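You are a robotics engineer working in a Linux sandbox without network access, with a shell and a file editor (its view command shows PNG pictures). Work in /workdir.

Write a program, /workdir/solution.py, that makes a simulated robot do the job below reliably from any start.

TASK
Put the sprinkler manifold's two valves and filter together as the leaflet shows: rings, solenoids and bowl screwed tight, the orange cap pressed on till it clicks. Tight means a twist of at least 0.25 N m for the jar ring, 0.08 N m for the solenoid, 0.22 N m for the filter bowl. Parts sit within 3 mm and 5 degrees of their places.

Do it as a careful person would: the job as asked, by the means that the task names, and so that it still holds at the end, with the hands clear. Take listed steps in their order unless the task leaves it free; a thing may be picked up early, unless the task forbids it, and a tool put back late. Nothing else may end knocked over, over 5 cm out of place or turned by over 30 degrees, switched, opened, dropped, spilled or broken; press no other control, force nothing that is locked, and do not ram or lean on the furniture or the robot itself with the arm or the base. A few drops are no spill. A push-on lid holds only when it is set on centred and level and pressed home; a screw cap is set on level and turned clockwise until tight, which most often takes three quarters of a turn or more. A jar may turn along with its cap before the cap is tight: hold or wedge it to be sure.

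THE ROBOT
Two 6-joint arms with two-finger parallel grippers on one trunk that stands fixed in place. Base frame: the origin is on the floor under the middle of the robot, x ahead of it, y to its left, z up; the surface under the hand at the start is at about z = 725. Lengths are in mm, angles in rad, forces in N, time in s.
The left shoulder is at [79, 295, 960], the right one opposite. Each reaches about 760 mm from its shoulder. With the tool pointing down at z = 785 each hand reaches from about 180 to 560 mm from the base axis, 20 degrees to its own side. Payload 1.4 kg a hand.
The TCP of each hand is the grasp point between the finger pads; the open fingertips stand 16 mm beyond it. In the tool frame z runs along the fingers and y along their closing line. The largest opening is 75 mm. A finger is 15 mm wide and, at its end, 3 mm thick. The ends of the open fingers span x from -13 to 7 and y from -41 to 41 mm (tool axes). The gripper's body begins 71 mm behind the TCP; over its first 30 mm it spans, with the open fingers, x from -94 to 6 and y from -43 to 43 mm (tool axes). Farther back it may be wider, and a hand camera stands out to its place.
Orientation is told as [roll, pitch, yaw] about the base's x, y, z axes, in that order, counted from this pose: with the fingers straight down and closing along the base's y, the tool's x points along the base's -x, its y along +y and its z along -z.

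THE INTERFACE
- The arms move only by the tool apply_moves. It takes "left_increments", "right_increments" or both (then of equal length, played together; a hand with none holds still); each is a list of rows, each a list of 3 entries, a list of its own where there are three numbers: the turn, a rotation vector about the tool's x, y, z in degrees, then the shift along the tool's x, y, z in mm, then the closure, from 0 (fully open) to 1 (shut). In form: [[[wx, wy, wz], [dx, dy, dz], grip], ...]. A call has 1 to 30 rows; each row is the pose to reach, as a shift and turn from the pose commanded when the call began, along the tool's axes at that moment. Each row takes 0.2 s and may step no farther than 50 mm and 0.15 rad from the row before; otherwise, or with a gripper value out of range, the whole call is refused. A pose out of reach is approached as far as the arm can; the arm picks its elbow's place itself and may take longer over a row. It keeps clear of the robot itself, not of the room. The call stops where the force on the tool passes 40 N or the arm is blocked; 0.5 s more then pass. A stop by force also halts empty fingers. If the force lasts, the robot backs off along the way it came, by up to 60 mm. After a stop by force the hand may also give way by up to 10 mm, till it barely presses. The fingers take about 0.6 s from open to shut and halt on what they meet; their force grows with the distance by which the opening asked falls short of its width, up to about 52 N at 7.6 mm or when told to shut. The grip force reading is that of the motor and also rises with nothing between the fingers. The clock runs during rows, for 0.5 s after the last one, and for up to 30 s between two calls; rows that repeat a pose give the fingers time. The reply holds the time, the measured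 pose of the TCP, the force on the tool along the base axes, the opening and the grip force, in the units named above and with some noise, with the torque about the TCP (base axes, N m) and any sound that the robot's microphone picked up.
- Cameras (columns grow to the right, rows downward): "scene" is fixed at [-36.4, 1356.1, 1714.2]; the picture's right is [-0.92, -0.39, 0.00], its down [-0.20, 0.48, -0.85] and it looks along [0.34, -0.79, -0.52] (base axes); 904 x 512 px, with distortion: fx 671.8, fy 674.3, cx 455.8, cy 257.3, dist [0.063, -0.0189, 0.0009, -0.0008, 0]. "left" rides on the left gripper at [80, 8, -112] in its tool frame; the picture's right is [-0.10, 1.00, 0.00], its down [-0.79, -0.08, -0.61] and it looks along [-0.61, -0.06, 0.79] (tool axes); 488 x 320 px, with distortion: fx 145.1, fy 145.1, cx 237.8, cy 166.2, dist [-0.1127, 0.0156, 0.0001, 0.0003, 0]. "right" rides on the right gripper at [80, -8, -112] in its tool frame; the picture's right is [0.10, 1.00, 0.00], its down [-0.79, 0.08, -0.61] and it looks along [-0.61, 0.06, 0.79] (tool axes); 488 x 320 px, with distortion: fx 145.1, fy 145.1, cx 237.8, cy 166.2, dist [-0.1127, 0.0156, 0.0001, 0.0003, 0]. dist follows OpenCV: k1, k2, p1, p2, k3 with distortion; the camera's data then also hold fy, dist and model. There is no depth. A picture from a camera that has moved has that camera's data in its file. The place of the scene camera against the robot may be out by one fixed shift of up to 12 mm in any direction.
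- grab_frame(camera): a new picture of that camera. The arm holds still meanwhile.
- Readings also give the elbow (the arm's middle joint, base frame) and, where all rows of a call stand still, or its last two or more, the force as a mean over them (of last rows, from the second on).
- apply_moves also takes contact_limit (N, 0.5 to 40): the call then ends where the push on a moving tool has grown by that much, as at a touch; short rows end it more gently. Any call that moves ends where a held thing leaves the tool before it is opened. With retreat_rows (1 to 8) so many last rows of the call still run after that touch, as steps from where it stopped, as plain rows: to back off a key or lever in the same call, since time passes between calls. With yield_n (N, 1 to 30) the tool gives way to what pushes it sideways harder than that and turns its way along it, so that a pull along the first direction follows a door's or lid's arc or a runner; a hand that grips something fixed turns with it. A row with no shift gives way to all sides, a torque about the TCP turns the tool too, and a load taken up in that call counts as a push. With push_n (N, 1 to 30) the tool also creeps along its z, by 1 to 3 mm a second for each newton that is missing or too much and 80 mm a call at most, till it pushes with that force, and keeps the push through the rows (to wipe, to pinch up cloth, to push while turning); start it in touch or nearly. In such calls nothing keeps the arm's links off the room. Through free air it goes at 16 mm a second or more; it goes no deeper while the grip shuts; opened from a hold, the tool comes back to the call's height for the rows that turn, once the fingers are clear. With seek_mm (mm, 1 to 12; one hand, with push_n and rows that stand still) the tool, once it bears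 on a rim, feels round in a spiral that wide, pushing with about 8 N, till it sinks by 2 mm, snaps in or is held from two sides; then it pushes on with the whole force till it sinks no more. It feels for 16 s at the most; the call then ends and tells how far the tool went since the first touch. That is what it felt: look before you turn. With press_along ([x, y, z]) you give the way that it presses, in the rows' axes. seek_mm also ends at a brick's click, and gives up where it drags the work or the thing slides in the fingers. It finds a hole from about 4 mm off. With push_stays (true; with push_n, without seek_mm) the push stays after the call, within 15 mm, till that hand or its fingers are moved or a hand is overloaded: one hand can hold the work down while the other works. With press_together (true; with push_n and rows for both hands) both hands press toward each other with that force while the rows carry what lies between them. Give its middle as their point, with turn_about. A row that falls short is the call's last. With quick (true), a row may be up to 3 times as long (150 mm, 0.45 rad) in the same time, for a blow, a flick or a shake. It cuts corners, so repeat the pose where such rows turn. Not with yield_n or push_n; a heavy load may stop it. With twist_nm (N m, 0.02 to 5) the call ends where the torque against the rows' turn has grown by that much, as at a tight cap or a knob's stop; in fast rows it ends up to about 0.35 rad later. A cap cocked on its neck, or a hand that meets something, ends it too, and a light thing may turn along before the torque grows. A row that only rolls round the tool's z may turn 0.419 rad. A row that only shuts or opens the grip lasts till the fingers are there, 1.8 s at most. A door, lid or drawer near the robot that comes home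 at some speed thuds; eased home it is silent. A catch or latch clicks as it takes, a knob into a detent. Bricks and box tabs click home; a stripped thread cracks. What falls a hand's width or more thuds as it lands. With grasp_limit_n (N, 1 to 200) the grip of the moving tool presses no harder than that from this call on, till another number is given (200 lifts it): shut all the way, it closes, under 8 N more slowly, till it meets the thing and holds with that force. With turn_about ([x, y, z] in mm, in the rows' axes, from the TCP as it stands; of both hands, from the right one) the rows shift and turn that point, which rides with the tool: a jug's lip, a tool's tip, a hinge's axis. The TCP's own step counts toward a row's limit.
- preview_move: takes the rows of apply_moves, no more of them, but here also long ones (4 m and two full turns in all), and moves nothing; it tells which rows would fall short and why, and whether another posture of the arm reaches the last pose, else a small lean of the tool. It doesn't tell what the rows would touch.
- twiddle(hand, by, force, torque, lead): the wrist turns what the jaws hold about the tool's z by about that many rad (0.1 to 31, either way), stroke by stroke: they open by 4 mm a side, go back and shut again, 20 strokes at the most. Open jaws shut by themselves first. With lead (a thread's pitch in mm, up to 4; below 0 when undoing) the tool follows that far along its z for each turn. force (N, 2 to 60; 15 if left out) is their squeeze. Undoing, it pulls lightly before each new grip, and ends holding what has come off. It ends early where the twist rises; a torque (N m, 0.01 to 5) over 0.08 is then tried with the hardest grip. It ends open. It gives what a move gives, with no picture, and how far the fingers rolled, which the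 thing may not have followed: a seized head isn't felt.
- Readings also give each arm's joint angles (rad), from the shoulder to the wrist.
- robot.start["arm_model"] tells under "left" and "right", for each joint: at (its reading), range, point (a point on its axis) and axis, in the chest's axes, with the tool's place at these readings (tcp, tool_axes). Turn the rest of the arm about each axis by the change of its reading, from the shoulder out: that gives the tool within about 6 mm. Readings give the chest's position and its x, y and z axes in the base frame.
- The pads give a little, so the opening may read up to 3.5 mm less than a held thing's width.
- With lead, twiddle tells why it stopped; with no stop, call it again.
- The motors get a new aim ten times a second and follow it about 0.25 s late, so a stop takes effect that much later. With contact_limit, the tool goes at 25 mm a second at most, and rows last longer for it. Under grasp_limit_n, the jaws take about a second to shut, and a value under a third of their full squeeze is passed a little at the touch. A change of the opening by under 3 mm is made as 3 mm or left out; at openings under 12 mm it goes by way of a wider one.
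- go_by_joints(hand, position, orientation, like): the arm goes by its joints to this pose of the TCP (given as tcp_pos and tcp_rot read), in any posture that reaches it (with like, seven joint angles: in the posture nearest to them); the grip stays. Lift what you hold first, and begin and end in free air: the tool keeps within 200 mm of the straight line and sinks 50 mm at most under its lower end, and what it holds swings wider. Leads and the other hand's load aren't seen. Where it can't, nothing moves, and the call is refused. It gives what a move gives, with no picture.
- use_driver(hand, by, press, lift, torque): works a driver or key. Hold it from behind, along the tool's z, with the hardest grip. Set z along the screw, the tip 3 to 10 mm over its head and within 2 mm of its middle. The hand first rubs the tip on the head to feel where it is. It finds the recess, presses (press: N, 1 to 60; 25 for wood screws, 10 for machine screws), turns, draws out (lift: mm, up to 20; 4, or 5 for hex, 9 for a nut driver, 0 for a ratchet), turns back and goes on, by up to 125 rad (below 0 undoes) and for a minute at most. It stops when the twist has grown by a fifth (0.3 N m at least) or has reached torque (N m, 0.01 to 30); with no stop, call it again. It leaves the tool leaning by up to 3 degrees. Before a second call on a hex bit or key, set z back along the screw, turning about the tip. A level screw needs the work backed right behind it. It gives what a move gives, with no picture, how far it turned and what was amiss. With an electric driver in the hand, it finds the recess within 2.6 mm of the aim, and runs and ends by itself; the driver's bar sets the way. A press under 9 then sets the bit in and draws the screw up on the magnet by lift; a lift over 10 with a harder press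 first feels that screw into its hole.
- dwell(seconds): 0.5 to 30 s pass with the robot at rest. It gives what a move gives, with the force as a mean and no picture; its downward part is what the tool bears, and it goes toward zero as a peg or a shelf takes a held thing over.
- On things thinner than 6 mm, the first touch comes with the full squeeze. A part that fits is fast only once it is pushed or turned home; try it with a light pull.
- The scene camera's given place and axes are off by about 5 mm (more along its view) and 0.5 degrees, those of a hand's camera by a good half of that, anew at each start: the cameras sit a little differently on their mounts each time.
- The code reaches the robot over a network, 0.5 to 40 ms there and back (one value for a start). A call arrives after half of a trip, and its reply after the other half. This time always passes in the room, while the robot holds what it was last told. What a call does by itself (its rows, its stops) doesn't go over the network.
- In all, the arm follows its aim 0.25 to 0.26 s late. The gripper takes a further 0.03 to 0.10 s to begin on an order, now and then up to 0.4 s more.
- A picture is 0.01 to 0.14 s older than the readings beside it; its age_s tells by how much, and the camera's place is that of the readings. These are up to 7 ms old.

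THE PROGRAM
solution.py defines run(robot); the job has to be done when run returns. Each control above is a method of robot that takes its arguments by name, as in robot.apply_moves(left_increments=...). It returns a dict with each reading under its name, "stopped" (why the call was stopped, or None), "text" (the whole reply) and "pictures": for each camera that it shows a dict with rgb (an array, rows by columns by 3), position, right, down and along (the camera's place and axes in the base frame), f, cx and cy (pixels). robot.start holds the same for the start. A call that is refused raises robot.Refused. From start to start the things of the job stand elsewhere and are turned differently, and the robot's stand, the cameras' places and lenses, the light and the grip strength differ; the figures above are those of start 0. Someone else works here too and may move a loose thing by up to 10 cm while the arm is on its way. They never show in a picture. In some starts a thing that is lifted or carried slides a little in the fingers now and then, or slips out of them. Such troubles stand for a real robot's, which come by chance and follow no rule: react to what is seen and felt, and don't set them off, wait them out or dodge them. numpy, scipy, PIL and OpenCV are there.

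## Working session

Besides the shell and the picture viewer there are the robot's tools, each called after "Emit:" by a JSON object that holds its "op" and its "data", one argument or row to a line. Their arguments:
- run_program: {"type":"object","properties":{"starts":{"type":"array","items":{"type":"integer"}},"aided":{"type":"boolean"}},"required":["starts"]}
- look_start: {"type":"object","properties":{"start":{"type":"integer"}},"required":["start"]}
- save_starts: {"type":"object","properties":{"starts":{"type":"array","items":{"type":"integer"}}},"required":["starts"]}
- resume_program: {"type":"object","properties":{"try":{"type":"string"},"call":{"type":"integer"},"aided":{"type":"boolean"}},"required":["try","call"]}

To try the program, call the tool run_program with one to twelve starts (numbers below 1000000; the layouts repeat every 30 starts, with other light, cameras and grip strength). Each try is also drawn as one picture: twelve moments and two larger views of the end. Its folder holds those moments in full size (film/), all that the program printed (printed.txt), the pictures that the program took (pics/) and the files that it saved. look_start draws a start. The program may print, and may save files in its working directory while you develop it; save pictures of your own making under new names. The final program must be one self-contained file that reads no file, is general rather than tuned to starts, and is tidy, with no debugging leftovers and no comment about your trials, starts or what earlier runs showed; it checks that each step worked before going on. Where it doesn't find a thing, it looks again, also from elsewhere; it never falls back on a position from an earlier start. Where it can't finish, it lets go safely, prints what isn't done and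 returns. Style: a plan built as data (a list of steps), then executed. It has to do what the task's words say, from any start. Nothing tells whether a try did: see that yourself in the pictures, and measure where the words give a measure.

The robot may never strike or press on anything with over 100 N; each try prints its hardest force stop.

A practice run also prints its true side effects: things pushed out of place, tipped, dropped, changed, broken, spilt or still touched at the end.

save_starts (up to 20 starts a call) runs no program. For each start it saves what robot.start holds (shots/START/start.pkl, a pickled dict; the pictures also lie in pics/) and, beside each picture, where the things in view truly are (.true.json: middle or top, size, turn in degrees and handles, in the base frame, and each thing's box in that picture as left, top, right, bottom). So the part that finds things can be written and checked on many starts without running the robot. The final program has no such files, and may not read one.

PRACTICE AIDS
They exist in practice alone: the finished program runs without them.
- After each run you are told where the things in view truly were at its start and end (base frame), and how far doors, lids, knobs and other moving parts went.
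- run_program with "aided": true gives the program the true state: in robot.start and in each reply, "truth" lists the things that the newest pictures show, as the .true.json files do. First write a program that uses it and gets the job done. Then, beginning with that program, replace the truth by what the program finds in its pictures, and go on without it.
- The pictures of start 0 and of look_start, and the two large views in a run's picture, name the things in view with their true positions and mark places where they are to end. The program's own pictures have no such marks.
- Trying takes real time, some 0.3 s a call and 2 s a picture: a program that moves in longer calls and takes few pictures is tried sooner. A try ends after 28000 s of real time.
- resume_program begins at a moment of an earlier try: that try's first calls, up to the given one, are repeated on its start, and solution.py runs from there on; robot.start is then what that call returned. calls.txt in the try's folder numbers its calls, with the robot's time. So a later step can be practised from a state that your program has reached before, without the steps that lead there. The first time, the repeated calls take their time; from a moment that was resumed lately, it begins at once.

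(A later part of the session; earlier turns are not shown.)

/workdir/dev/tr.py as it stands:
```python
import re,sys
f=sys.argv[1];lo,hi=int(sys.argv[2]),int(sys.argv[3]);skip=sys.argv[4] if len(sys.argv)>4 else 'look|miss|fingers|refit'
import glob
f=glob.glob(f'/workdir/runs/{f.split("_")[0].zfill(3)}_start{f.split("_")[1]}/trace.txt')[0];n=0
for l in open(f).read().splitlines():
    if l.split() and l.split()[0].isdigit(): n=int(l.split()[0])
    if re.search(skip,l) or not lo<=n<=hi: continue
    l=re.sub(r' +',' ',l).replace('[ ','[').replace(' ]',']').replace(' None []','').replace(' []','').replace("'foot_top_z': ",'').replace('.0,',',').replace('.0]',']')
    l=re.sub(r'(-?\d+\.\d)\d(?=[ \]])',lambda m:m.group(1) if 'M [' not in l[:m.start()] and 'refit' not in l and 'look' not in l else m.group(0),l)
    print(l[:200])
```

Emit:
{"op": "run_program", "data": {
  "starts": [58,46,38,55,37,31,40,42,53,56,35,30],
  "aided": true
}}

```text
start 58: the program ran to its end; ended at 238 s after 136 calls; force stops 0; side effects: none; picture: runs/024_start58/film.png
truly, at the start (base frame, mm): diaphragm middle [440.0, 230.0, 750.0], turned -90.0 degrees; spring middle [392.0, -114.0, 732.0], turned -175.0 degrees; bonnet middle [373.0, 250.0, 748.0], turned 73.0 degrees; plunger middle [404.0, -49.0, 752.0], turned 16.0 degrees; diaphragm middle [412.0, 167.0, 750.0], turned 175.0 degrees; spring middle [468.0, -221.0, 746.0], turned -27.0 degrees; bonnet middle [530.0, 154.0, 760.0], turned -90.0 degrees; plunger middle [345.0, 18.0, 740.0], turned 164.0 degrees; gasket middle [532.0, -262.0, 747.0], turned -90.0 degrees; filter screen middle [578.0, -358.0, 772.0], turned -43.0 degrees; jar ring middle [627.0, 258.0, 746.0], turned 95.0 degrees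; solenoid middle [519.0, -204.0, 750.0], turned -4.0 degrees; jar ring middle [628.0, 146.0, 746.0], turned -90.0 degrees; solenoid middle [446.0, -271.0, 750.0], turned 30.0 degrees; filter bowl middle [664.0, -343.0, 756.0], turned 79.0 degrees; flush cap middle [378.0, -162.0, 732.0], turned 131.0 degrees
truly, at the end (base frame, mm): diaphragm middle [581.0, -50.0, 786.0], turned -116.0 degrees; spring middle [392.0, -114.0, 732.0], turned -175.0 degrees; bonnet middle [373.0, 250.0, 748.0], turned 73.0 degrees; plunger middle [404.0, -49.0, 752.0], turned 16.0 degrees; diaphragm middle [581.0, -136.0, 786.0], turned 136.0 degrees; spring middle [582.0, -50.0, 801.0], turned 27.0 degrees; bonnet middle [530.0, 154.0, 760.0], turned -90.0 degrees; plunger middle [345.0, 18.0, 740.0], turned 164.0 degrees; gasket middle [532.0, -262.0, 747.0], turned -90.0 degrees; filter screen middle [578.0, -358.0, 772.0], turned -43.0 degrees; jar ring middle [627.0, 258.0, 746.0], turned 95.0 degrees; solenoid middle [519.0, -204.0, 750.0], turned -4.0 degrees; jar ring middle [628.0, 146.0, 746.0], turned -90.0 degrees; solenoid middle [446.0, -271.0, 750.0], turned 30.0 degrees; filter bowl middle [664.0, -343.0, 756.0], turned 79.0 degrees; flush cap middle [378.0, -162.0, 732.0], turned 131.0 degrees

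start 46: the program ran to its end; ended at 1493 s after 853 calls; force stops 0; side effects: none; picture: runs/024_start46/film.png
truly, at the start (base frame, mm): diaphragm middle [350.0, 138.0, 738.0], turned 65.0 degrees; spring middle [351.0, -126.0, 734.0], turned -116.0 degrees; bonnet middle [530.0, 180.0, 760.0], turned -90.0 degrees; plunger middle [341.0, -189.0, 740.0], turned -160.0 degrees; diaphragm middle [453.0, 165.0, 750.0], turned 137.0 degrees; spring middle [411.0, -21.0, 746.0], turned -148.0 degrees; bonnet middle [530.0, 104.0, 760.0], turned -90.0 degrees; plunger middle [364.0, -162.0, 740.0], turned -17.0 degrees; gasket middle [532.0, -312.0, 747.0], turned -90.0 degrees; filter screen middle [729.0, -387.0, 738.0], turned 94.0 degrees; jar ring middle [628.0, 182.0, 746.0], turned -90.0 degrees; solenoid middle [378.0, -91.0, 738.0], turned -3.0 degrees; jar ring middle [628.0, 96.0, 746.0], turned -90.0 degrees; solenoid middle [357.0, -373.0, 738.0], turned -125.0 degrees; filter bowl middle [628.0, -340.0, 782.0], turned -90.0 degrees; flush cap middle [463.0, -274.0, 744.0], turned -111.0 degrees
truly, at the end (base frame, mm): bonnet middle [580.0, -100.0, 807.0], turned -118.0 degrees; bonnet middle [580.0, -186.0, 807.0], turned -120.0 degrees; gasket middle [582.0, -14.0, 775.0], turned -120.0 degrees; filter screen middle [729.0, -387.0, 738.0], turned 94.0 degrees; jar ring middle [579.0, -186.0, 786.0], turned -123.0 degrees; solenoid middle [580.0, -100.0, 848.0], turned -61.0 degrees; jar ring middle [580.0, -100.0, 786.0], turned -122.0 degrees; solenoid middle [580.0, -186.0, 848.0], turned 84.0 degrees; filter bowl middle [628.0, -340.0, 782.0], turned -90.0 degrees; flush cap middle [463.0, -274.0, 744.0],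 turned -111.0 degrees; teal t-shirt middle [786.0, -581.0, 760.0], its own corners (two of the hem, then the upper outer ends) [[762.0, -521.0, 726.0], [809.0, -572.0, 726.0], [775.0, -687.0, 726.0], [747.0, -605.0, 726.0]], the middle of its top edge [765.0, -597.0, 801.0], 17% lying open; folded teal t-shirt middle [526.0, -577.0, 777.0], turned -90.0 degrees; yellow towel middle [495.0, 392.0, 749.0], its own corners [[603.0, 382.0, 730.0], [556.0, 481.0, 730.0], [395.0, 440.0, 774.0], [453.0, 274.0, 747.0]], 23% lying open; folded teal t-shirt middle [530.0, -582.0, 756.0], turned -89.0 degrees; folded teal t-shirt middle [533.0, -578.0, 735.0], turned -91.0 degrees; black tray middle [520.0, 400.0, 740.0], turned -90.0 degrees

start 38: the program ran to its end; ended at 2104 s after 1231 calls; force stops 0; side effects: none; picture: runs/024_start38/film.png
truly, at the start (base frame, mm): diaphragm middle [416.0, 299.0, 738.0], turned 155.0 degrees; spring middle [455.0, -43.0, 746.0], turned -108.0 degrees; bonnet middle [421.0, 194.0, 748.0], turned -147.0 degrees; plunger middle [423.0, 124.0, 729.0], turned 67.0 degrees; diaphragm middle [521.0, 291.0, 750.0], turned 167.0 degrees; spring middle [392.0, 93.0, 734.0], turned 77.0 degrees; bonnet middle [580.0, 254.0, 760.0], turned -90.0 degrees; plunger middle [467.0, 6.0, 752.0], turned -14.0 degrees; gasket middle [582.0, -162.0, 747.0], turned -90.0 degrees; filter screen middle [745.0, -228.0, 760.0], turned -129.0 degrees; jar ring middle [531.0, 366.0, 746.0], turned 7.0 degrees; solenoid middle [537.0, -83.0, 750.0], turned -15.0 degrees; jar ring middle [678.0, 246.0, 746.0], turned -90.0 degrees; solenoid middle [458.0, -233.0, 750.0], turned -90.0 degrees; filter bowl middle [618.0, -256.0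, 756.0], turned -164.0 degrees; flush cap middle [507.0, -152.0, 744.0], turned 127.0 degrees
truly, at the end (base frame, mm): bonnet middle [631.0, -36.0, 807.0], turned 173.0 degrees; bonnet middle [631.0, 50.0, 807.0], turned -108.0 degrees; gasket middle [630.0, 136.0, 775.0], turned -64.0 degrees; jar ring middle [630.0, -36.0, 786.0], turned -30.0 degrees; solenoid middle [631.0, 50.0, 848.0], turned -79.0 degrees; jar ring middle [630.0, 50.0, 786.0], turned -105.0 degrees; solenoid middle [631.0, -36.0, 848.0], turned 123.0 degrees; filter bowl middle [630.0, 136.0, 822.0], turned -178.0 degrees; flush cap middle [630.0, 136.0, 864.0], turned 148.0 degrees; folded teal t-shirt middle [576.0, -427.0, 777.0], turned -90.0 degrees; folded teal t-shirt middle [580.0, -432.0, 756.0], turned -89.0 degrees; yellow towel middle [545.0, 542.0, 749.0], its own corners [[653.0, 532.0, 730.0], [606.0, 631.0, 730.0], [445.0, 590.0, 774.0], [503.0, 424.0, 747.0]], 23% lying open; folded teal t-shirt middle [583.0, -428.0, 735.0], turned -91.0 degrees; black tray middle [570.0, 550.0, 740.0], turned -90.0 degrees
spring, middle valve: the spring has moved
solenoid, right valve: a move is out of reach
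The valves and the filter are put together.

start 55: the program ran to its end; ended at 2003 s after 1149 calls; force stops 0; side effects: none; picture: runs/024_start55/film.png
truly, at the start (base frame, mm): diaphragm middle [493.0, 326.0, 750.0], turned -152.0 degrees; spring middle [380.0, 158.0, 734.0], turned -66.0 degrees; bonnet middle [359.0, 227.0, 748.0], turned 103.0 degrees; plunger middle [385.0, 75.0, 729.0], turned -80.0 degrees; diaphragm middle [362.0, 303.0, 738.0], turned 86.0 degrees; spring middle [345.0, 25.0, 734.0], turned 106.0 degrees; bonnet middle [530.0, 254.0, 760.0], turned -90.0 degrees; plunger middle [413.0, 54.0, 752.0], turned -50.0 degrees; gasket middle [532.0, -162.0, 747.0], turned -90.0 degrees; filter screen middle [518.0, -257.0, 772.0], turned 8.0 degrees; jar ring middle [668.0, 334.0, 746.0], turned -131.0 degrees; solenoid middle [361.0, 6.0, 738.0], turned 160.0 degrees; jar ring middle [628.0, 246.0, 746.0], turned -90.0 degrees; solenoid middle [350.0, -118.0, 738.0], turned 105.0 degrees; filter bowl middle [655.0, -190.0, 759.0], turned -5.0 degrees; flush cap middle [453.0, -223.0, 744.0], turned 84.0 degrees
truly, at the end (base frame, mm): bonnet middle [580.0, -36.0, 807.0], turned 56.0 degrees; bonnet middle [580.0, 49.0, 807.0], turned -111.0 degrees; gasket middle [578.0, 136.0, 775.0], turned -144.0 degrees; jar ring middle [580.0, -36.0, 786.0], turned 176.0 degrees; solenoid middle [580.0, 49.0, 848.0], turned 109.0 degrees; jar ring middle [579.0, 50.0, 786.0], turned -120.0 degrees; solenoid middle [580.0, -36.0, 848.0], turned -148.0 degrees; filter bowl middle [578.0, 136.0, 822.0], turned 178.0 degrees; flush cap middle [578.0, 136.0, 864.0], turned 115.0 degrees; folded teal t-shirt middle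 [526.0, -427.0, 777.0], turned -90.0 degrees; folded teal t-shirt middle [531.0, -432.0, 756.0], turned -89.0 degrees; folded teal t-shirt middle [533.0, -428.0, 735.0], turned -91.0 degrees; black tray middle [520.0, 550.0, 740.0], turned -90.0 degrees
The valves and the filter are put together.

start 37: the program ran to its end; ended at 2489 s after 1470 calls; force stops 0; side effects: none; picture: runs/024_start37/film.png
truly, at the start (base frame, mm): diaphragm middle [372.0, 209.0, 738.0], turned 92.0 degrees; spring middle [352.0, 110.0, 734.0], turned -113.0 degrees; bonnet middle [530.0, 330.0, 760.0], turned -90.0 degrees; plunger middle [474.0, -33.0, 752.0], turned 59.0 degrees; diaphragm middle [343.0, 284.0, 738.0], turned 17.0 degrees; spring middle [501.0, -33.0, 746.0], turned 110.0 degrees; bonnet middle [530.0, 254.0, 760.0], turned -90.0 degrees; plunger middle [502.0, -108.0, 752.0], turned -171.0 degrees; gasket middle [532.0, -162.0, 747.0], turned -90.0 degrees; filter screen middle [491.0, -237.0, 772.0], turned -27.0 degrees; jar ring middle [632.0, 364.0, 746.0], turned -73.0 degrees; solenoid middle [371.0, 80.0, 738.0], turned 179.0 degrees; jar ring middle [628.0, 246.0, 746.0], turned -90.0 degrees; solenoid middle [434.0, -69.0, 750.0], turned -62.0 degrees; filter bowl middle [614.0, -187.0, 759.0], turned 72.0 degrees; flush cap middle [420.0, -287.0, 737.0], turned 3.0 degrees
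truly, at the end (base frame, mm): bonnet middle [581.0, -37.0, 807.0], turned -128.0 degrees; bonnet middle [580.0, 48.0, 807.0], turned -108.0 degrees; gasket middle [579.0, 135.0, 775.0], turned -112.0 degrees; jar ring middle [580.0, -37.0, 786.0], turned -165.0 degrees; solenoid middle [581.0, -37.0, 848.0], turned -53.0 degrees; jar ring middle [580.0, 49.0, 786.0], turned -105.0 degrees; solenoid middle [580.0, 48.0, 848.0], turned -113.0 degrees; filter bowl middle [579.0, 135.0, 822.0], turned 119.0 degrees; flush cap middle [579.0, 135.0, 865.0], turned 148.0 degrees; folded teal t-shirt middle [526.0, -427.0, 777.0], turned -90.0 degrees; folded teal t-shirt middle [530.0, -432.0, 756.0], turned -89.0 degrees; folded teal t-shirt middle [533.0, -428.0, 735.0], turned -91.0 degrees; yellow towel middle [495.0, 542.0, 749.0], its own corners [[603.0, 532.0, 730.0], [556.0, 631.0, 730.0], [395.0, 590.0, 774.0], [453.0, 424.0, 747.0]], 23% lying open; black tray middle [520.0, 550.0, 740.0], turned -90.0 degrees
solenoid, middle valve: the solenoid slipped out of the fingers
filter bowl, filter: something is in the way of the filter bowl
The valves and the filter are put together.

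start 31: the program ran to its end; ended at 1380 s after 809 calls; force stops 0; side effects: none; picture: runs/024_start31/film.png
truly, at the start (base frame, mm): diaphragm middle [510.0, 177.0, 750.0], turned -90.0 degrees; spring middle [518.0, -202.0, 746.0], turned -132.0 degrees; bonnet middle [398.0, 66.0, 748.0], turned -178.0 degrees; plunger middle [427.0, -62.0, 740.0], turned -23.0 degrees; diaphragm middle [425.0, 180.0, 738.0], turned 83.0 degrees; spring middle [470.0, 17.0, 746.0], turned -84.0 degrees; bonnet middle [603.0, 103.0, 760.0], turned -19.0 degrees; plunger middle [415.0, -101.0, 740.0], turned 35.0 degrees; gasket middle [582.0, -312.0, 747.0], turned -90.0 degrees; filter screen middle [563.0, -370.0, 772.0], turned 2.0 degrees; jar ring middle [711.0, 214.0, 744.0], turned 170.0 degrees; solenoid middle [419.0, -152.0, 738.0], turned 147.0 degrees; jar ring middle [678.0, 96.0, 746.0], turned -90.0 degrees; solenoid middle [406.0, -347.0, 738.0], turned -166.0 degrees; filter bowl middle [688.0, -369.0, 759.0], turned -79.0 degrees; flush cap middle [471.0, -349.0, 744.0], turned -135.0 degrees
truly, at the end (base frame, mm): bonnet middle [631.0, -186.0, 807.0], turned 134.0 degrees; plunger middle [625.0, -100.0, 831.0], turned 9.0 degrees; bonnet middle [630.0, -100.0, 807.0], turned -28.0 degrees; plunger middle [633.0, -185.0, 829.0], turned 2.0 degrees; gasket middle [582.0, -312.0, 747.0], turned -90.0 degrees; filter screen middle [563.0, -370.0, 772.0], turned 2.0 degrees; jar ring middle [631.0, -186.0, 786.0], turned 104.0 degrees; solenoid middle [418.0, -152.0, 738.0], turned 147.0 degrees; jar ring middle [630.0, -100.0, 786.0], turned -150.0 degrees; solenoid middle [406.0, -347.0, 738.0], turned -166.0 degrees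; filter bowl middle [691.0, -369.0, 759.0], turned -26.0 degrees; flush cap middle [471.0, -349.0, 744.0], turned -135.0 degrees; yellow towel middle [545.0, 392.0, 749.0], its own corners [[653.0, 382.0, 730.0], [606.0, 481.0, 730.0], [445.0, 440.0, 774.0], [503.0, 274.0, 747.0]], 23% lying open; black tray middle [570.0, 400.0, 740.0], turned -90.0 degrees; folded teal t-shirt middle [576.0, -577.0, 777.0], turned -90.0 degrees; folded teal t-shirt middle [580.0, -582.0, 756.0], turned -89.0 degrees
solenoid, middle valve: the solenoid does not go in
Given up: the plunger is not to be found. Not done: plunger (middle valve); solenoid (middle valve); solenoid (right valve); gasket (filter); filter screen (filter); filter bowl (filter); orange cap (filter)

start 40: the program ran to its end; ended at 1989 s after 1142 calls; force stops 0; side effects: none; picture: runs/024_start40/film.png
truly, at the start (base frame, mm): diaphragm middle [424.0, 273.0, 750.0], turned 176.0 degrees; spring middle [369.0, 129.0, 734.0], turned -114.0 degrees; bonnet middle [377.0, 198.0, 748.0], turned 81.0 degrees; plunger middle [408.0, -24.0, 752.0], turned -172.0 degrees; diaphragm middle [466.0, 213.0, 750.0], turned -98.0 degrees; spring middle [385.0, 81.0, 734.0], turned 38.0 degrees; bonnet middle [556.0, 205.0, 760.0], turned 81.0 degrees; plunger middle [508.0, -153.0, 752.0], turned 103.0 degrees; gasket middle [532.0, -212.0, 747.0], turned -90.0 degrees; filter screen middle [668.0, -304.0, 772.0], turned -65.0 degrees; jar ring middle [628.0, 282.0, 746.0], turned -90.0 degrees; solenoid middle [369.0, -26.0, 738.0], turned 123.0 degrees; jar ring middle [628.0, 196.0, 746.0], turned -90.0 degrees; solenoid middle [359.0, -257.0, 738.0], turned 160.0 degrees; filter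 bowl middle [582.0, -288.0, 759.0], turned 160.0 degrees; flush cap middle [369.0, -314.0, 732.0], turned 10.0 degrees
truly, at the end (base frame, mm): bonnet middle [582.0, -87.0, 807.0], turned 62.0 degrees; bonnet middle [581.0, -1.0, 807.0], turned 67.0 degrees; gasket middle [578.0, 86.0, 775.0], turned -28.0 degrees; jar ring middle [580.0, 0.0, 786.0], turned -128.0 degrees; solenoid middle [581.0, -1.0, 848.0], turned -155.0 degrees; jar ring middle [582.0, -86.0, 786.0], turned -103.0 degrees; solenoid middle [582.0, -87.0, 848.0], turned -119.0 degrees; filter bowl middle [579.0, 86.0, 822.0], turned 11.0 degrees; flush cap middle [579.0, 86.0, 864.0], turned 81.0 degrees; yellow towel middle [494.0, 492.0, 749.0], its own corners [[603.0, 483.0, 730.0], [556.0, 581.0, 730.0], [395.0, 540.0, 774.0], [452.0, 374.0, 747.0]], 23% lying open; folded teal t-shirt middle [526.0, -477.0, 777.0], turned -90.0 degrees; folded teal t-shirt middle [531.0, -482.0, 756.0], turned -89.0 degrees; folded teal t-shirt middle [534.0, -478.0, 735.0], turned -91.0 degrees; black tray middle [520.0, 500.0, 740.0], turned -90.0 degrees
orange cap, filter: the orange cap has moved
The valves and the filter are put together.

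start 42: the program ran to its end; ended at 1044 s after 607 calls; force stops 0; side effects: none; picture: runs/024_start42/film.png
truly, at the start (base frame, mm): diaphragm middle [348.0, 244.0, 738.0], turned -10.0 degrees; spring middle [387.0, 29.0, 734.0], turned 126.0 degrees; bonnet middle [497.0, 300.0, 760.0], turned -33.0 degrees; plunger middle [345.0, -70.0, 740.0], turned 69.0 degrees; diaphragm middle [345.0, 172.0, 738.0], turned 45.0 degrees; spring middle [356.0, 116.0, 734.0], turned 1.0 degrees; bonnet middle [513.0, 217.0, 760.0], turned -71.0 degrees; plunger middle [418.0, 107.0, 752.0], turned -171.0 degrees; gasket middle [532.0, -212.0, 747.0], turned -90.0 degrees; filter screen middle [529.0, -263.0, 772.0], turned -168.0 degrees; jar ring middle [628.0, 282.0, 746.0], turned -90.0 degrees; solenoid middle [384.0, -52.0, 744.0], turned 178.0 degrees; jar ring middle [628.0, 196.0, 746.0], turned -90.0 degrees; solenoid middle [421.0, -103.0, 750.0], turned -53.0 degrees; filter bowl middle [580.0, -308.0, 756.0], turned -172.0 degrees; flush cap middle [429.0, -213.0, 744.0], turned 160.0 degrees
truly, at the end (base frame, mm): bonnet middle [579.0, -85.0, 807.0], turned -68.0 degrees; plunger middle [345.0, -70.0, 740.0], turned 69.0 degrees; bonnet middle [580.0, 1.0, 807.0], turned -92.0 degrees; plunger middle [580.0, 0.0, 829.0], turned 165.0 degrees; gasket middle [532.0, -211.0, 747.0], turned -90.0 degrees; filter screen middle [529.0, -262.0, 772.0], turned -168.0 degrees; jar ring middle [580.0, 1.0, 786.0], turned -120.0 degrees; solenoid middle [382.0, -47.0, 743.0], turned 138.0 degrees; jar ring middle [580.0, -85.0, 786.0], turned -127.0 degrees; solenoid middle [421.0, -103.0, 750.0], turned -52.0 degrees; filter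 bowl middle [580.0, -307.0, 756.0], turned -172.0 degrees; flush cap middle [429.0, -212.0, 744.0], turned 160.0 degrees; yellow towel middle [494.0, 492.0, 749.0], its own corners [[603.0, 483.0, 730.0], [556.0, 581.0, 730.0], [395.0, 540.0, 774.0], [452.0, 374.0, 747.0]], 23% lying open; folded teal t-shirt middle [526.0, -477.0, 777.0], turned -90.0 degrees; folded teal t-shirt middle [531.0, -482.0, 756.0], turned -89.0 degrees; black tray middle [520.0, 500.0, 740.0], turned -90.0 degrees
Given up: the plunger is not to be found. Not done: plunger (right valve); solenoid (middle valve); solenoid (right valve); gasket (filter); filter screen (filter); filter bowl (filter); orange cap (filter)

start 53: the program ran to its end; ended at 2184 s after 1244 calls; force stops 0; side effects: none; picture: runs/024_start53/film.png
truly, at the start (base frame, mm): diaphragm middle [377.0, 197.0, 738.0], turned -35.0 degrees; spring middle [412.0, -58.0, 746.0], turned -140.0 degrees; bonnet middle [461.0, 188.0, 760.0], turned 90.0 degrees; plunger middle [482.0, -192.0, 752.0], turned -143.0 degrees; diaphragm middle [361.0, 115.0, 738.0], turned -100.0 degrees; spring middle [370.0, -60.0, 734.0], turned -122.0 degrees; bonnet middle [530.0, 104.0, 760.0], turned -90.0 degrees; plunger middle [372.0, 14.0, 740.0], turned 115.0 degrees; gasket middle [532.0, -312.0, 747.0], turned -90.0 degrees; filter screen middle [560.0, -401.0, 772.0], turned -89.0 degrees; jar ring middle [615.0, 187.0, 746.0], turned 38.0 degrees; solenoid middle [414.0, -115.0, 750.0], turned 42.0 degrees; jar ring middle [628.0, 96.0, 746.0], turned -90.0 degrees; solenoid middle [371.0, -367.0, 738.0], turned 89.0 degrees; filter bowl middle [623.0, -378.0, 759.0], turned 49.0 degrees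; flush cap middle [386.0, -309.0, 737.0], turned -88.0 degrees
truly, at the end (base frame, mm): bonnet middle [587.0, -187.0, 807.0], turned 51.0 degrees; bonnet middle [587.0, -102.0, 807.0], turned -111.0 degrees; gasket middle [586.0, -15.0, 775.0], turned -72.0 degrees; jar ring middle [587.0, -101.0, 786.0], turned 1.0 degrees; solenoid middle [587.0, -102.0, 848.0], turned -125.0 degrees; jar ring middle [587.0, -187.0, 786.0], turned -137.0 degrees; solenoid middle [587.0, -187.0, 848.0], turned 125.0 degrees; filter bowl middle [586.0, -15.0, 822.0], turned 167.0 degrees; flush cap middle [586.0, -15.0, 864.0], turned -13.0 degrees; yellow towel middle [495.0, 392.0, 749.0], its own corners [[603.0, 382.0, 730.0], [556.0, 481.0, 730.0], [395.0, 440.0, 774.0], [453.0, 274.0, 747.0]], 23% lying open; black tray middle [520.0, 400.0, 740.0], turned -90.0 degrees; folded teal t-shirt middle [526.0, -577.0, 777.0], turned -90.0 degrees; folded teal t-shirt middle [530.0, -582.0, 756.0], turned -89.0 degrees; folded teal t-shirt middle [533.0, -578.0, 735.0], turned -91.0 degrees; manifold board middle [547.0, -101.0, 738.0], turned -91.0 degrees
orange cap, filter: a move is out of reach
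orange cap, filter: the orange cap has moved
orange cap, filter: the orange cap does not go in
The valves and the filter are put together.

start 56: the program ran to its end; ended at 1324 s after 720 calls; force stops 0; side effects: none; picture: runs/024_start56/film.png
truly, at the start (base frame, mm): diaphragm middle [453.0, 69.0, 750.0], turned 95.0 degrees; spring middle [361.0, -68.0, 734.0], turned 56.0 degrees; bonnet middle [517.0, 134.0, 760.0], turned 37.0 degrees; plunger middle [489.0, -293.0, 752.0], turned 61.0 degrees; diaphragm middle [356.0, 37.0, 738.0], turned -174.0 degrees; spring middle [375.0, -225.0, 734.0], turned -57.0 degrees; bonnet middle [530.0, 54.0, 760.0], turned -90.0 degrees; plunger middle [510.0, -255.0, 752.0], turned 153.0 degrees; gasket middle [532.0, -362.0, 747.0], turned -90.0 degrees; filter screen middle [508.0, -439.0, 772.0], turned -44.0 degrees; jar ring middle [665.0, 163.0, 744.0], turned -142.0 degrees; solenoid middle [413.0, -109.0, 750.0], turned 128.0 degrees; jar ring middle [628.0, 46.0, 746.0], turned -90.0 degrees; solenoid middle [355.0, -296.0, 738.0], turned 155.0 degrees; filter bowl middle [598.0, -433.0, 759.0], turned 101.0 degrees; flush cap middle [463.0, -358.0, 744.0], turned -60.0 degrees
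truly, at the end (base frame, mm): bonnet middle [579.0, -236.0, 807.0], turned -1.0 degrees; plunger middle [580.0, -150.0, 829.0], turned 81.0 degrees; bonnet middle [580.0, -150.0, 807.0], turned -113.0 degrees; plunger middle [349.0, -2.0, 729.0], turned -179.0 degrees; gasket middle [532.0, -362.0, 747.0], turned -90.0 degrees; filter screen middle [508.0, -439.0, 772.0], turned -44.0 degrees; jar ring middle [579.0, -236.0, 786.0], turned 67.0 degrees; solenoid middle [413.0, -106.0, 750.0], turned 99.0 degrees; jar ring middle [580.0, -150.0, 786.0], turned -127.0 degrees; solenoid middle [355.0, -296.0, 738.0], turned 155.0 degrees; filter bowl middle [600.0, -432.0, 759.0], turned 49.0 degrees; flush cap middle [463.0, -358.0, 744.0], turned -60.0 degrees; yellow towel middle [495.0, 342.0, 749.0], its own corners [[603.0, 332.0, 730.0], [556.0, 431.0, 730.0], [395.0, 390.0, 774.0], [453.0, 224.0, 747.0]], 23% lying open; black tray middle [520.0, 350.0, 740.0], turned -90.0 degrees; folded teal t-shirt middle [526.0, -627.0, 777.0], turned -90.0 degrees; folded teal t-shirt middle [530.0, -632.0, 756.0], turned -89.0 degrees
diaphragm, right valve: the diaphragm has moved
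plunger, right valve: the plunger does not go in
plunger, right valve: the plunger has moved
Given up: the plunger is not to be found. Not done: plunger (right valve); solenoid (middle valve); solenoid (right valve); gasket (filter); filter screen (filter); filter bowl (filter); orange cap (filter)

start 35: the program ran to its end; ended at 365 s after 213 calls; force stops 0; side effects: none; picture: runs/024_start35/film.png
truly, at the start (base frame, mm): diaphragm middle [514.0, 292.0, 750.0], turned 52.0 degrees; spring middle [460.0, -25.0, 746.0], turned 39.0 degrees; bonnet middle [423.0, 336.0, 748.0], turned -38.0 degrees; plunger middle [417.0, 129.0, 740.0], turned 61.0 degrees; diaphragm middle [429.0, 240.0, 738.0], turned 123.0 degrees; spring middle [398.0, 61.0, 734.0], turned -60.0 degrees; bonnet middle [580.0, 254.0, 760.0], turned -90.0 degrees; plunger middle [440.0, 162.0, 740.0], turned -115.0 degrees; gasket middle [582.0, -162.0, 747.0], turned -90.0 degrees; filter screen middle [673.0, -259.0, 772.0], turned 170.0 degrees; jar ring middle [684.0, 369.0, 746.0], turned 83.0 degrees; solenoid middle [400.0, 12.0, 738.0], turned -104.0 degrees; jar ring middle [678.0, 246.0, 746.0], turned -90.0 degrees; solenoid middle [463.0, -97.0, 750.0], turned 10.0 degrees; filter bowl middle [701.0, -173.0, 759.0], turned 161.0 degrees; flush cap middle [472.0, -140.0, 744.0], turned 12.0 degrees
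truly, at the end (base frame, mm): diaphragm middle [631.0, 50.0, 786.0], turned 35.0 degrees; spring middle [645.0, -25.0, 793.0], turned -7.0 degrees; bonnet middle [374.0, 335.0, 748.0], turned -37.0 degrees; plunger middle [417.0, 129.0, 740.0], turned 61.0 degrees; diaphragm middle [630.0, -36.0, 786.0], turned 96.0 degrees; spring middle [631.0, 49.0, 801.0], turned -22.0 degrees; bonnet middle [580.0, 254.0, 760.0], turned -90.0 degrees; plunger middle [440.0, 162.0, 740.0], turned -115.0 degrees; gasket middle [582.0, -162.0, 747.0], turned -90.0 degrees; filter screen middle [673.0, -259.0, 772.0], turned 170.0 degrees; jar ring middle [684.0, 369.0, 746.0], turned 83.0 degrees; jar ring middle [678.0, 246.0, 746.0], turned -90.0 degrees; solenoid middle [464.0, -99.0, 750.0], turned -79.0 degrees; filter bowl middle [701.0, -170.0, 759.0], turned 110.0 degrees; flush cap middle [472.0, -140.0, 744.0], turned 12.0 degrees; sprinkler manifold middle [636.0, 50.0, 762.0], turned -90.0 degrees

start 30: the program ran to its end; ended at 2080 s after 1241 calls; force stops 0; side effects: none; picture: runs/024_start30/film.png
truly, at the start (base frame, mm): diaphragm middle [408.0, 271.0, 738.0], turned -171.0 degrees; spring middle [407.0, 39.0, 734.0], turned 52.0 degrees; bonnet middle [580.0, 330.0, 760.0], turned -90.0 degrees; plunger middle [406.0, 100.0, 740.0], turned -96.0 degrees; diaphragm middle [473.0, 296.0, 750.0], turned -147.0 degrees; spring middle [432.0, 1.0, 734.0], turned 141.0 degrees; bonnet middle [580.0, 254.0, 760.0], turned -90.0 degrees; plunger middle [545.0, -107.0, 752.0], turned -152.0 degrees; gasket middle [582.0, -162.0, 747.0], turned -90.0 degrees; filter screen middle [552.0, -231.0, 772.0], turned 149.0 degrees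; jar ring middle [701.0, 350.0, 746.0], turned 174.0 degrees; solenoid middle [413.0, 179.0, 738.0], turned -179.0 degrees; jar ring middle [678.0, 246.0, 746.0], turned -90.0 degrees; solenoid middle [390.0, -174.0, 738.0], turned -83.0 degrees; filter bowl middle [721.0, -233.0, 756.0], turned -18.0 degrees; flush cap middle [464.0, -208.0, 744.0], turned 41.0 degrees
truly, at the end (base frame, mm): bonnet middle [630.0, -39.0, 807.0], turned -130.0 degrees; bonnet middle [629.0, 48.0, 807.0], turned -108.0 degrees; gasket middle [628.0, 134.0, 775.0], turned -77.0 degrees; jar ring middle [629.0, -38.0, 786.0], turned 131.0 degrees; solenoid middle [630.0, -39.0, 848.0], turned -177.0 degrees; jar ring middle [629.0, 48.0, 786.0], turned -123.0 degrees; solenoid middle [629.0, 48.0, 848.0], turned -127.0 degrees; filter bowl middle [628.0, 134.0, 822.0], turned 38.0 degrees; flush cap middle [628.0, 134.0, 864.0], turned 72.0 degrees; folded teal t-shirt middle [576.0, -427.0, 777.0], turned -90.0 degrees; folded teal t-shirt middle [580.0, -432.0, 756.0], turned -89.0 degrees; yellow towel middle [545.0, 542.0, 749.0], its own corners [[653.0, 532.0, 730.0], [606.0, 631.0, 730.0], [445.0, 590.0, 774.0], [503.0, 424.0, 747.0]], 23% lying open; folded teal t-shirt middle [583.0, -428.0, 735.0], turned -91.0 degrees; black tray middle [570.0, 550.0, 740.0], turned -90.0 degrees
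filter screen, filter: the filter screen does not go in
The valves and the filter are put together.
```

```bash
cd /workdir/dev; for r in 58 46 35; do echo == $r; grep -A30 CRASH ../runs/024_start$r/trace.txt | grep -v "^ *\^" | tail -8 | cut -c1-180; done; for r in 31 42 56; do echo == $r; grep "plunger\|TROUBLE" ../runs/024_start$r/trace.txt | grep -v "refit\|STEP" | cut -c1-140 | tail -24; done
```

```text
== 58
  File "/workdir/src/k_job.py", line 86, in bring
    return dislodge(bench, step, part)
  File "/workdir/src/k_job.py", line 109, in dislodge
    choices = [(part, Grips(end_grips(part.kind)))] * (part.kind.length < 35)
              ~~~~~~~~~~~~~~~~~~~~~~~~~~~~~~~~~~~~~~^~~~~~~~~~~~~~~~~~~~~~~~~
TypeError: can't multiply sequence by non-int of type 'numpy.bool'

136 wall 455 robot 262 cpu 66
== 46
  File "/workdir/src/k_job.py", line 86, in bring
    return dislodge(bench, step, part)
  File "/workdir/src/k_job.py", line 109, in dislodge
    choices = [(part, Grips(end_grips(part.kind)))] * (part.kind.length < 35)
              ~~~~~~~~~~~~~~~~~~~~~~~~~~~~~~~~~~~~~~^~~~~~~~~~~~~~~~~~~~~~~~~
TypeError: can't multiply sequence by non-int of type 'numpy.bool'

853 wall 2979 robot 2711 cpu 130
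== 35
  File "/workdir/src/k_job.py", line 86, in bring
    return dislodge(bench, step, part)
  File "/workdir/src/k_job.py", line 109, in dislodge
    choices = [(part, Grips(end_grips(part.kind)))] * (part.kind.length < 35)
              ~~~~~~~~~~~~~~~~~~~~~~~~~~~~~~~~~~~~~~^~~~~~~~~~~~~~~~~~~~~~~~~
TypeError: can't multiply sequence by non-int of type 'numpy.bool'

213 wall 651 robot 416 cpu 89
== 31
32 stock plunger (-163,38,2.9) t0 q0.46 sh0.74 e1.00 TRUE t0 err(0.2,0.0,-0.1)
32 stock plunger (-175,-1,2.9) t0 q0.44 sh0.66 e1.00 TRUE t0 err(0.3,0.3,-0.1)
508 BEGIN 8 plunger middle valve t 0
514 examine plunger (-163,38,3.1) t0 q0.16 sh0.65 e1.00 TRUE t0 err(-0.0,-0.4,0.1)
514 plan plunger [('right', 55, 25.9, [0.0, -0.0, 1.0, 628.0, -103.9, 814.2])]
519 reach plunger (-163,38,3.2) t0 q0.36 sh0.56 e1.00 rival1.0 d0.9 TRUE t0 err(0.1,0.5,0.2)
544 examine plunger (39,1,95.2) t1 q0.34 sh0.59 e1.10 TRUE t51 err(3.1,2.9,1.2)
544 BEGIN 9 plunger right valve t 0
549 examine plunger (-175,-1,3.0) t0 q0.09 sh0.51 e1.00 TRUE t0 err(0.3,0.3,-0.0)
549 plan plunger [('right', 55, 25.9, [0.0, -0.0, 1.0, 629.1, -190.3, 814.2])]
552 reach plunger (-174,0,3.1) t0 q0.35 sh0.62 e1.00 rival1.0 d1.0 TRUE t0 err(0.9,1.1,0.1)
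587 examine plunger (42,-86,93.0) t2 q0.45 sh0.70 e1.10 TRUE t11 err(-1.3,-0.6,1.0)
708 TROUBLE solenoid Blocked('the solenoid does not go in') insert<put_in<bring<bring
708 BEGIN 8 plunger middle valve t 1188
713 examine plunger (36,-2,106.7) t3 q0.20 sh0.41 e0.85 TRUE t49 err(0.5,-2.5,12.7)
713 stock plunger (34,-2,96.4) t19 q0.17 sh0.45 e0.47 TRUE t49 err(-1.2,-1.6,2.4)
717 examine plunger (30,-1,100.3) t34 q0.18 sh0.39 e0.85 TRUE t49 err(-5.2,-0.8,6.3)
== 42
32 stock plunger (-122,107,14.9) t0 q0.57 sh0.74 e1.00 TRUE t0 err(-0.3,-0.2,-0.1)
32 stock plunger (-195,-70,3.0) t0 q0.45 sh0.66 e1.00 TRUE t0 err(0.2,0.4,-0.0)
474 BEGIN 8 plunger middle valve t 0
480 examine plunger (-122,107,14.9) t0 q0.56 sh0.59 e1.00 TRUE t0 err(0.2,-0.8,-0.1)
480 plan plunger [('right', 55, 25.9, [-0.0, 0.0, 1.0, 567.6, -4.0, 814.2])]
485 reach plunger (-122,107,14.9) t0 q0.68 sh0.75 e1.00 rival1.0 d0.3 TRUE t0 err(0.5,-0.8,-0.1)
511 examine plunger (40,-0,91.8) t2 q0.50 sh0.75 e1.10 TRUE t0 err(-0.0,-0.2,-0.2)
511 BEGIN 9 plunger right valve t 0
516 examine plunger (-194,-69,2.9) t0 q0.04 sh0.51 e1.00 TRUE t0 err(0.5,0.8,-0.1)
== 56
32 stock plunger (-51,-143,14.7) t0 q0.60 sh0.73 e1.00 TRUE t0 err(-0.2,0.1,-0.3)
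32 stock plunger (-31,-105,14.8) t0 q0.33 sh0.69 e1.00 TRUE t0 err(-0.6,0.1,-0.2)
73 TROUBLE diaphragm Missed('the diaphragm has moved') reach_for<take<bring
488 BEGIN 8 plunger middle valve t 0
492 examine plunger (-51,-143,14.8) t0 q0.29 sh0.61 e1.00 TRUE t0 err(0.1,0.2,-0.2)
492 plan plunger [('right', 35, 24.7, [0.0, 0.0, 1.0, 576.6, -152.2, 814.2])]
495 reach plunger (-51,-143,14.8) t0 q0.56 sh0.74 e1.00 rival1.0 d0.2 TRUE t0 err(-0.1,0.1,-0.2)
519 examine plunger (40,0,91.3) t1 q0.43 sh0.68 e1.10 TRUE t0 err(-0.8,0.0,-0.7)
519 BEGIN 9 plunger right valve t 0
525 examine plunger (-30,-105,14.7) t0 q0.21 sh0.56 e1.00 TRUE t0 err(-0.1,0.4,-0.3)
525 plan plunger [('right', 35, 24.7, [0.0, 0.0, 1.0, 577.3, -237.9, 814.3])]
528 reach plunger (-30,-105,14.6) t0 q0.19 sh0.61 e1.00 rival1.0 d0.2 TRUE t0 err(-0.1,0.2,-0.4)
588 put back the plunger does not go in
596 TROUBLE plunger Blocked('the plunger does not go in') insert<put_in<bring<bring
600 BEGIN 9 plunger right valve t 0
604 examine plunger (-22,-106,6.9) t75 q0.21 sh0.55 e0.85 TRUE t75 err(-0.2,0.1,-0.1)
604 plan plunger [('right', 110, 12.5, [0.0, 1.0, 0.0, 351.0, -17.0, 729.0]), ('right', 70, 23.7, [0.0, 0.0, 1.0, 575.3, -238.1, 814.3])]
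607 reach plunger (-22,-106,7.4) t75 q-0.04 sh0.48 e0.80 rival7.4 d0.6 TRUE t75 err(0.0,0.3,0.4)
607 TROUBLE plunger Missed('the plunger has moved') reach_for<take<bring
611 examine plunger (-22,-106,5.4) t83 q0.28 sh0.51 e0.85 TRUE t75 err(0.2,0.1,-1.6)
611 plan plunger [('right', 110, 12.5, [0.0, 1.0, 0.0, 351.0, -17.0, 729.0]), ('right', 70, 23.7, [0.0, 0.0, 1.0, 575.3, -237.8, 814.3])]
614 reach plunger (-22,-106,5.6) t82 q-0.01 sh0.42 e0.59 rival2.0 d0.3 TRUE t75 err(0.2,0.3,-1.4)
629 examine plunger (-188,147,-8.0) t90 q0.09 sh0.41 e1.00 TRUE t90 err(2.6,-1.2,0.0)
```

```bash
cd /workdir/dev; tail -qn1 ../runs/024_start{38,37,30}/trace.txt; python tr.py 24_31 519 587 'look|fingers|refit|miss|STEP|plan' | cut -c1-120; echo; python tr.py 24_56 528 590 'look|fingers|refit|miss|STEP|guide' | cut -c1-120; echo;  python tr.py 24_35 135 213 'look|fingers|refit|miss|STEP|guide' | cut -c1-130 | tail -22
```

```text
1231 wall 4512 robot 4194 cpu 168
1470 wall 5350 robot 4983 cpu 220
1241 wall 4541 robot 4241 cpu 163
519 reach plunger (-163,38,3.2) t0 q0.3 sh0.5 e1.0 rival1.0 d0.9 TRUE t0 err(0.1,0.5,0.2)
523 shut 6.5 8 48.6
528 guide [0.2 -0.0 0.1] 0.48
528 guide [0.3 0.2 -0.1] 0.52
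528 hold [5. -5. -4. 3. 3. 1. 1.] [-0.1 -2.3 0.3 -0.8]
528 held err [-2.4 -1.4 -1.] tilt 1 1
533 guide [0.1 0.0 0.4] 0.55
533 guide [0.3 0.2 -0.0] 0.48
533 hold [1. -1. -0. -0. 0. -0. -0.] [-0.0 0.4 -0.2 0.2]
533 held err [-3.1 -1.8 -3.5] tilt 0 1
537 entry [-1.3 -0.1 85.1 0.1 0.0] lag [1.5 -0.0 -0.1]
538 enter [0.1 -0.5 78.3 -0.1 -0.0] lag [0.5 0.5 -1.6]
544 examine plunger (39,1,95.2) t1 q0.3 sh0.5 e1.1 TRUE t51 err(3.1,2.9,1.2)
544 BEGIN 9 plunger right valve t 0
549 examine plunger (-175,-1,3.0) t0 q0.0 sh0.5 e1.0 TRUE t0 err(0.3,0.3,-0.0)
552 reach plunger (-174,0,3.1) t0 q0.3 sh0.6 e1.0 rival1.0 d1.0 TRUE t0 err(0.9,1.1,0.1)
556 shut 6.5 8 48.9
561 guide [0.1 -0.1 0.0] 0.5
561 guide [-0.4 -0.2 0.2] 0.4
561 hold [3. -0. 0. -2. -2. 1. 1.] [-0.1 -0.2 1.0 0.1]
561 held err [-2.3 -0.0 -2.8] tilt 0 1
567 guide [0.2 -0.3 0.3] 0.54
567 guide [-0.1 -0.0 -0.0] 0.38
567 hold [2. -1. -1. -1. -1. -1. -3.] [0.0 0.4 0.5 0.2]
567 held err [-1.9 -0.0 -3.4] tilt 0 0
570 entry [-0.1 -0.0 85.9 -0.1 -0.0] lag [0.9 -0.1 0.3]
571 enter [1.3 0.6 79.1 -0.3 -0.0] lag [0.1 -0.8 -1.6]
572 sink [1.6 0.5 79.0 -0.6 -0.1] lag [-0.7 -0.9 -3.2]
574 guide [0.2 -0.4 0.4] 0.6
574 guide [-0.0 -0.0 -0.0] 0.45
574 hold [1. -4. -3. -1. -2. -2. -3.] [-0.0 0.4 0.3 0.4]
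574 held err [-1.9 -0.5 -3.6] tilt 1 1
575 rocked [3.2 -0.6 79.5 -1.4 0.4] lag [-2.9 -0.6 -4.2]
576 sink [3.2 -0.9 79.5 -1.3 0.3] lag [-2.9 -0.1 -3.6]
578 guide [0.2 -0.2 0.4] 0.6
578 guide [0.4 0.2 -0.1] 0.45
578 hold [1. 0. 0. 1. 1. 1. 1. 2. 1. 2.] SLID [-11.3 -2.3 0.4 -3.1]
578 held err [-0.5 0.2 0.8] tilt 13 1
580 rocked [1.6 -0.6 79.8 -1.1 0.1] lag [-3.1 -0.6 -0.6]
581 sink [1.6 0.2 79.0 -1.0 0.1] lag [-2.9 -0.5 -3.1]
587 examine plunger (42,-86,93.0) t2 q0.4 sh0.7 e1.1 TRUE t11 err(-1.3,-0.6,1.0)
587 BEGIN 10 solenoid middle valve t 0

528 reach plunger (-30,-105,14.6) t0 q0.1 sh0.6 e1.0 rival1.0 d0.2 TRUE t0 err(-0.1,0.2,-0.4)
532 shut 6.5 8 50.2
537 hold [3. -1. -2. -2. -3. -3. -3.] [-0.3 -1.2 0.6 -0.2]
537 held err [-1.3 1.2 0.7] tilt 1 0
541 hold [0. -6. -5. -5. -5. -4. -5.] [0.0 -0.2 0.6 -0.2]
541 held err [-2.2 0.3 -0.2] tilt 1 1
545 entry [-0.3 0.8 85.9 0.0 0.3] lag [2.0 -1.1 -0.6]
546 enter [1.4 0.1 80.7 -0.3 0.2] lag [1.1 -0.4 -4.1]
547 circled [1.8 -0.0 80.7 -0.7 0.3] lag [0.1 -0.4 -3.9]
551 hold [1. -3. -4. -2. -1. 1. -2. -1. -2. -1.] [0.0 -0.3 0.5 -0.2]
551 held err [-1.8 0.6 -0.0] tilt 0 1
555 entry [-1.2 -0.6 85.4 0.1 0.1] lag [1.5 0.0 -1.1]
556 enter [1.6 -0.1 80.5 -0.5 0.0] lag [-0.5 -0.3 -4.7]
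557 circled [1.7 0.3 80.2 -0.8 -0.0] lag [-1.4 -0.6 -4.3]
561 hold [-1. -3. -3. -1. -0. 1. -2. -1. -0. -0.] SLID [0.6 -4.4 0.4 -5.2]
561 held err [-2.1 0.6 6.6] tilt 1 1
565 entry [-0.3 -0.3 86.4 -0.2 -0.0] lag [1.0 0.1 -4.3]
566 enter [7.9 -0.0 83.9 -2.1 -0.0] lag [-5.8 -0.3 -10.6]
567 circled [6.4 0.7 80.7 -1.9 -0.1] lag [-5.8 -1.1 -7.4]
571 hold [1. 4. -3. -1. -2. 0. 0. -0. -3. -1. -3.] [0.6 -4.2 0.4 -4.8]
571 held err [2.9 1.1 4.6] tilt 2 23
575 entry [1.7 1.2 86.9 -0.4 0.0] lag [-6.7 -0.4 -6.5]
576 enter [5.9 -0.6 80.4 -1.3 -0.1] lag [-10.2 0.6 -9.1]
577 circled [5.8 0.1 80.1 -1.7 -0.0] lag [-11.4 0.0 -8.8]
581 hold [1. 2. -2. -1. -2. -1. -0. 0. -1. -2. -1.] [0.6 -4.4 0.6 -5.3]
581 held err [2.5 1.0 4.6] tilt 1 19
585 entry [0.6 1.0 85.7 0.0 -0.2] lag [-8.0 -2.8 -6.4]
586 enter [4.2 0.8 80.5 -1. -0.2] lag [-11.0 -1.7 -9.8]
587 circled [4.5 0.0 81.3 -1.3 -0.0] lag [-12.4 -1.6 -10.4]
588 put back the plunger does not go in

213 examine spring (106,-100,7.8) t82 q0.1 sh0.4 e0.6 TRUE t68 err(51.4,-24.5,-48.2)
213 CRASH Traceback (most recent call last):
 File "/workdir/dev/job.py", line 39, in whole
 try: S.run(R)
 ~~~~~^^^
 File "/workdir/src/k_job.py", line 202, in run
 carry_out(bench, steps[0])
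 ~~~~~~~~~^^^^^^^^^^^^^^^^^
 File "/workdir/dev/job.py", line 35, in carry_out
 R.b=b;R.step=S.PLAN.index(step);R.note('BEGIN',R.step,step.kind.name,step.port,'t',round(R.log[-1].get('time_s',0)) if R.log else
 ~~~~~^^^^^^^^
 File "/workdir/src/k_job.py", line 157, in carry_out
 bring(bench, step, part)
 ~~~~~^^^^^^^^^^^^^^^^^^^
 File "/workdir/src/k_job.py", line 86, in bring
 return dislodge(bench, step, part)
 File "/workdir/src/k_job.py", line 109, in dislodge
 choices = [(part, Grips(end_grips(part.kind)))] * (part.kind.length < 35)
 ~~~~~~~~~~~~~~~~~~~~~~~~~~~~~~~~~~~~~~^~~~~~~~~~~~~~~~~~~~~~~~~
TypeError: can't multiply sequence by non-int of type 'numpy.bool'

213 wall 651 robot 416 cpu 89
```

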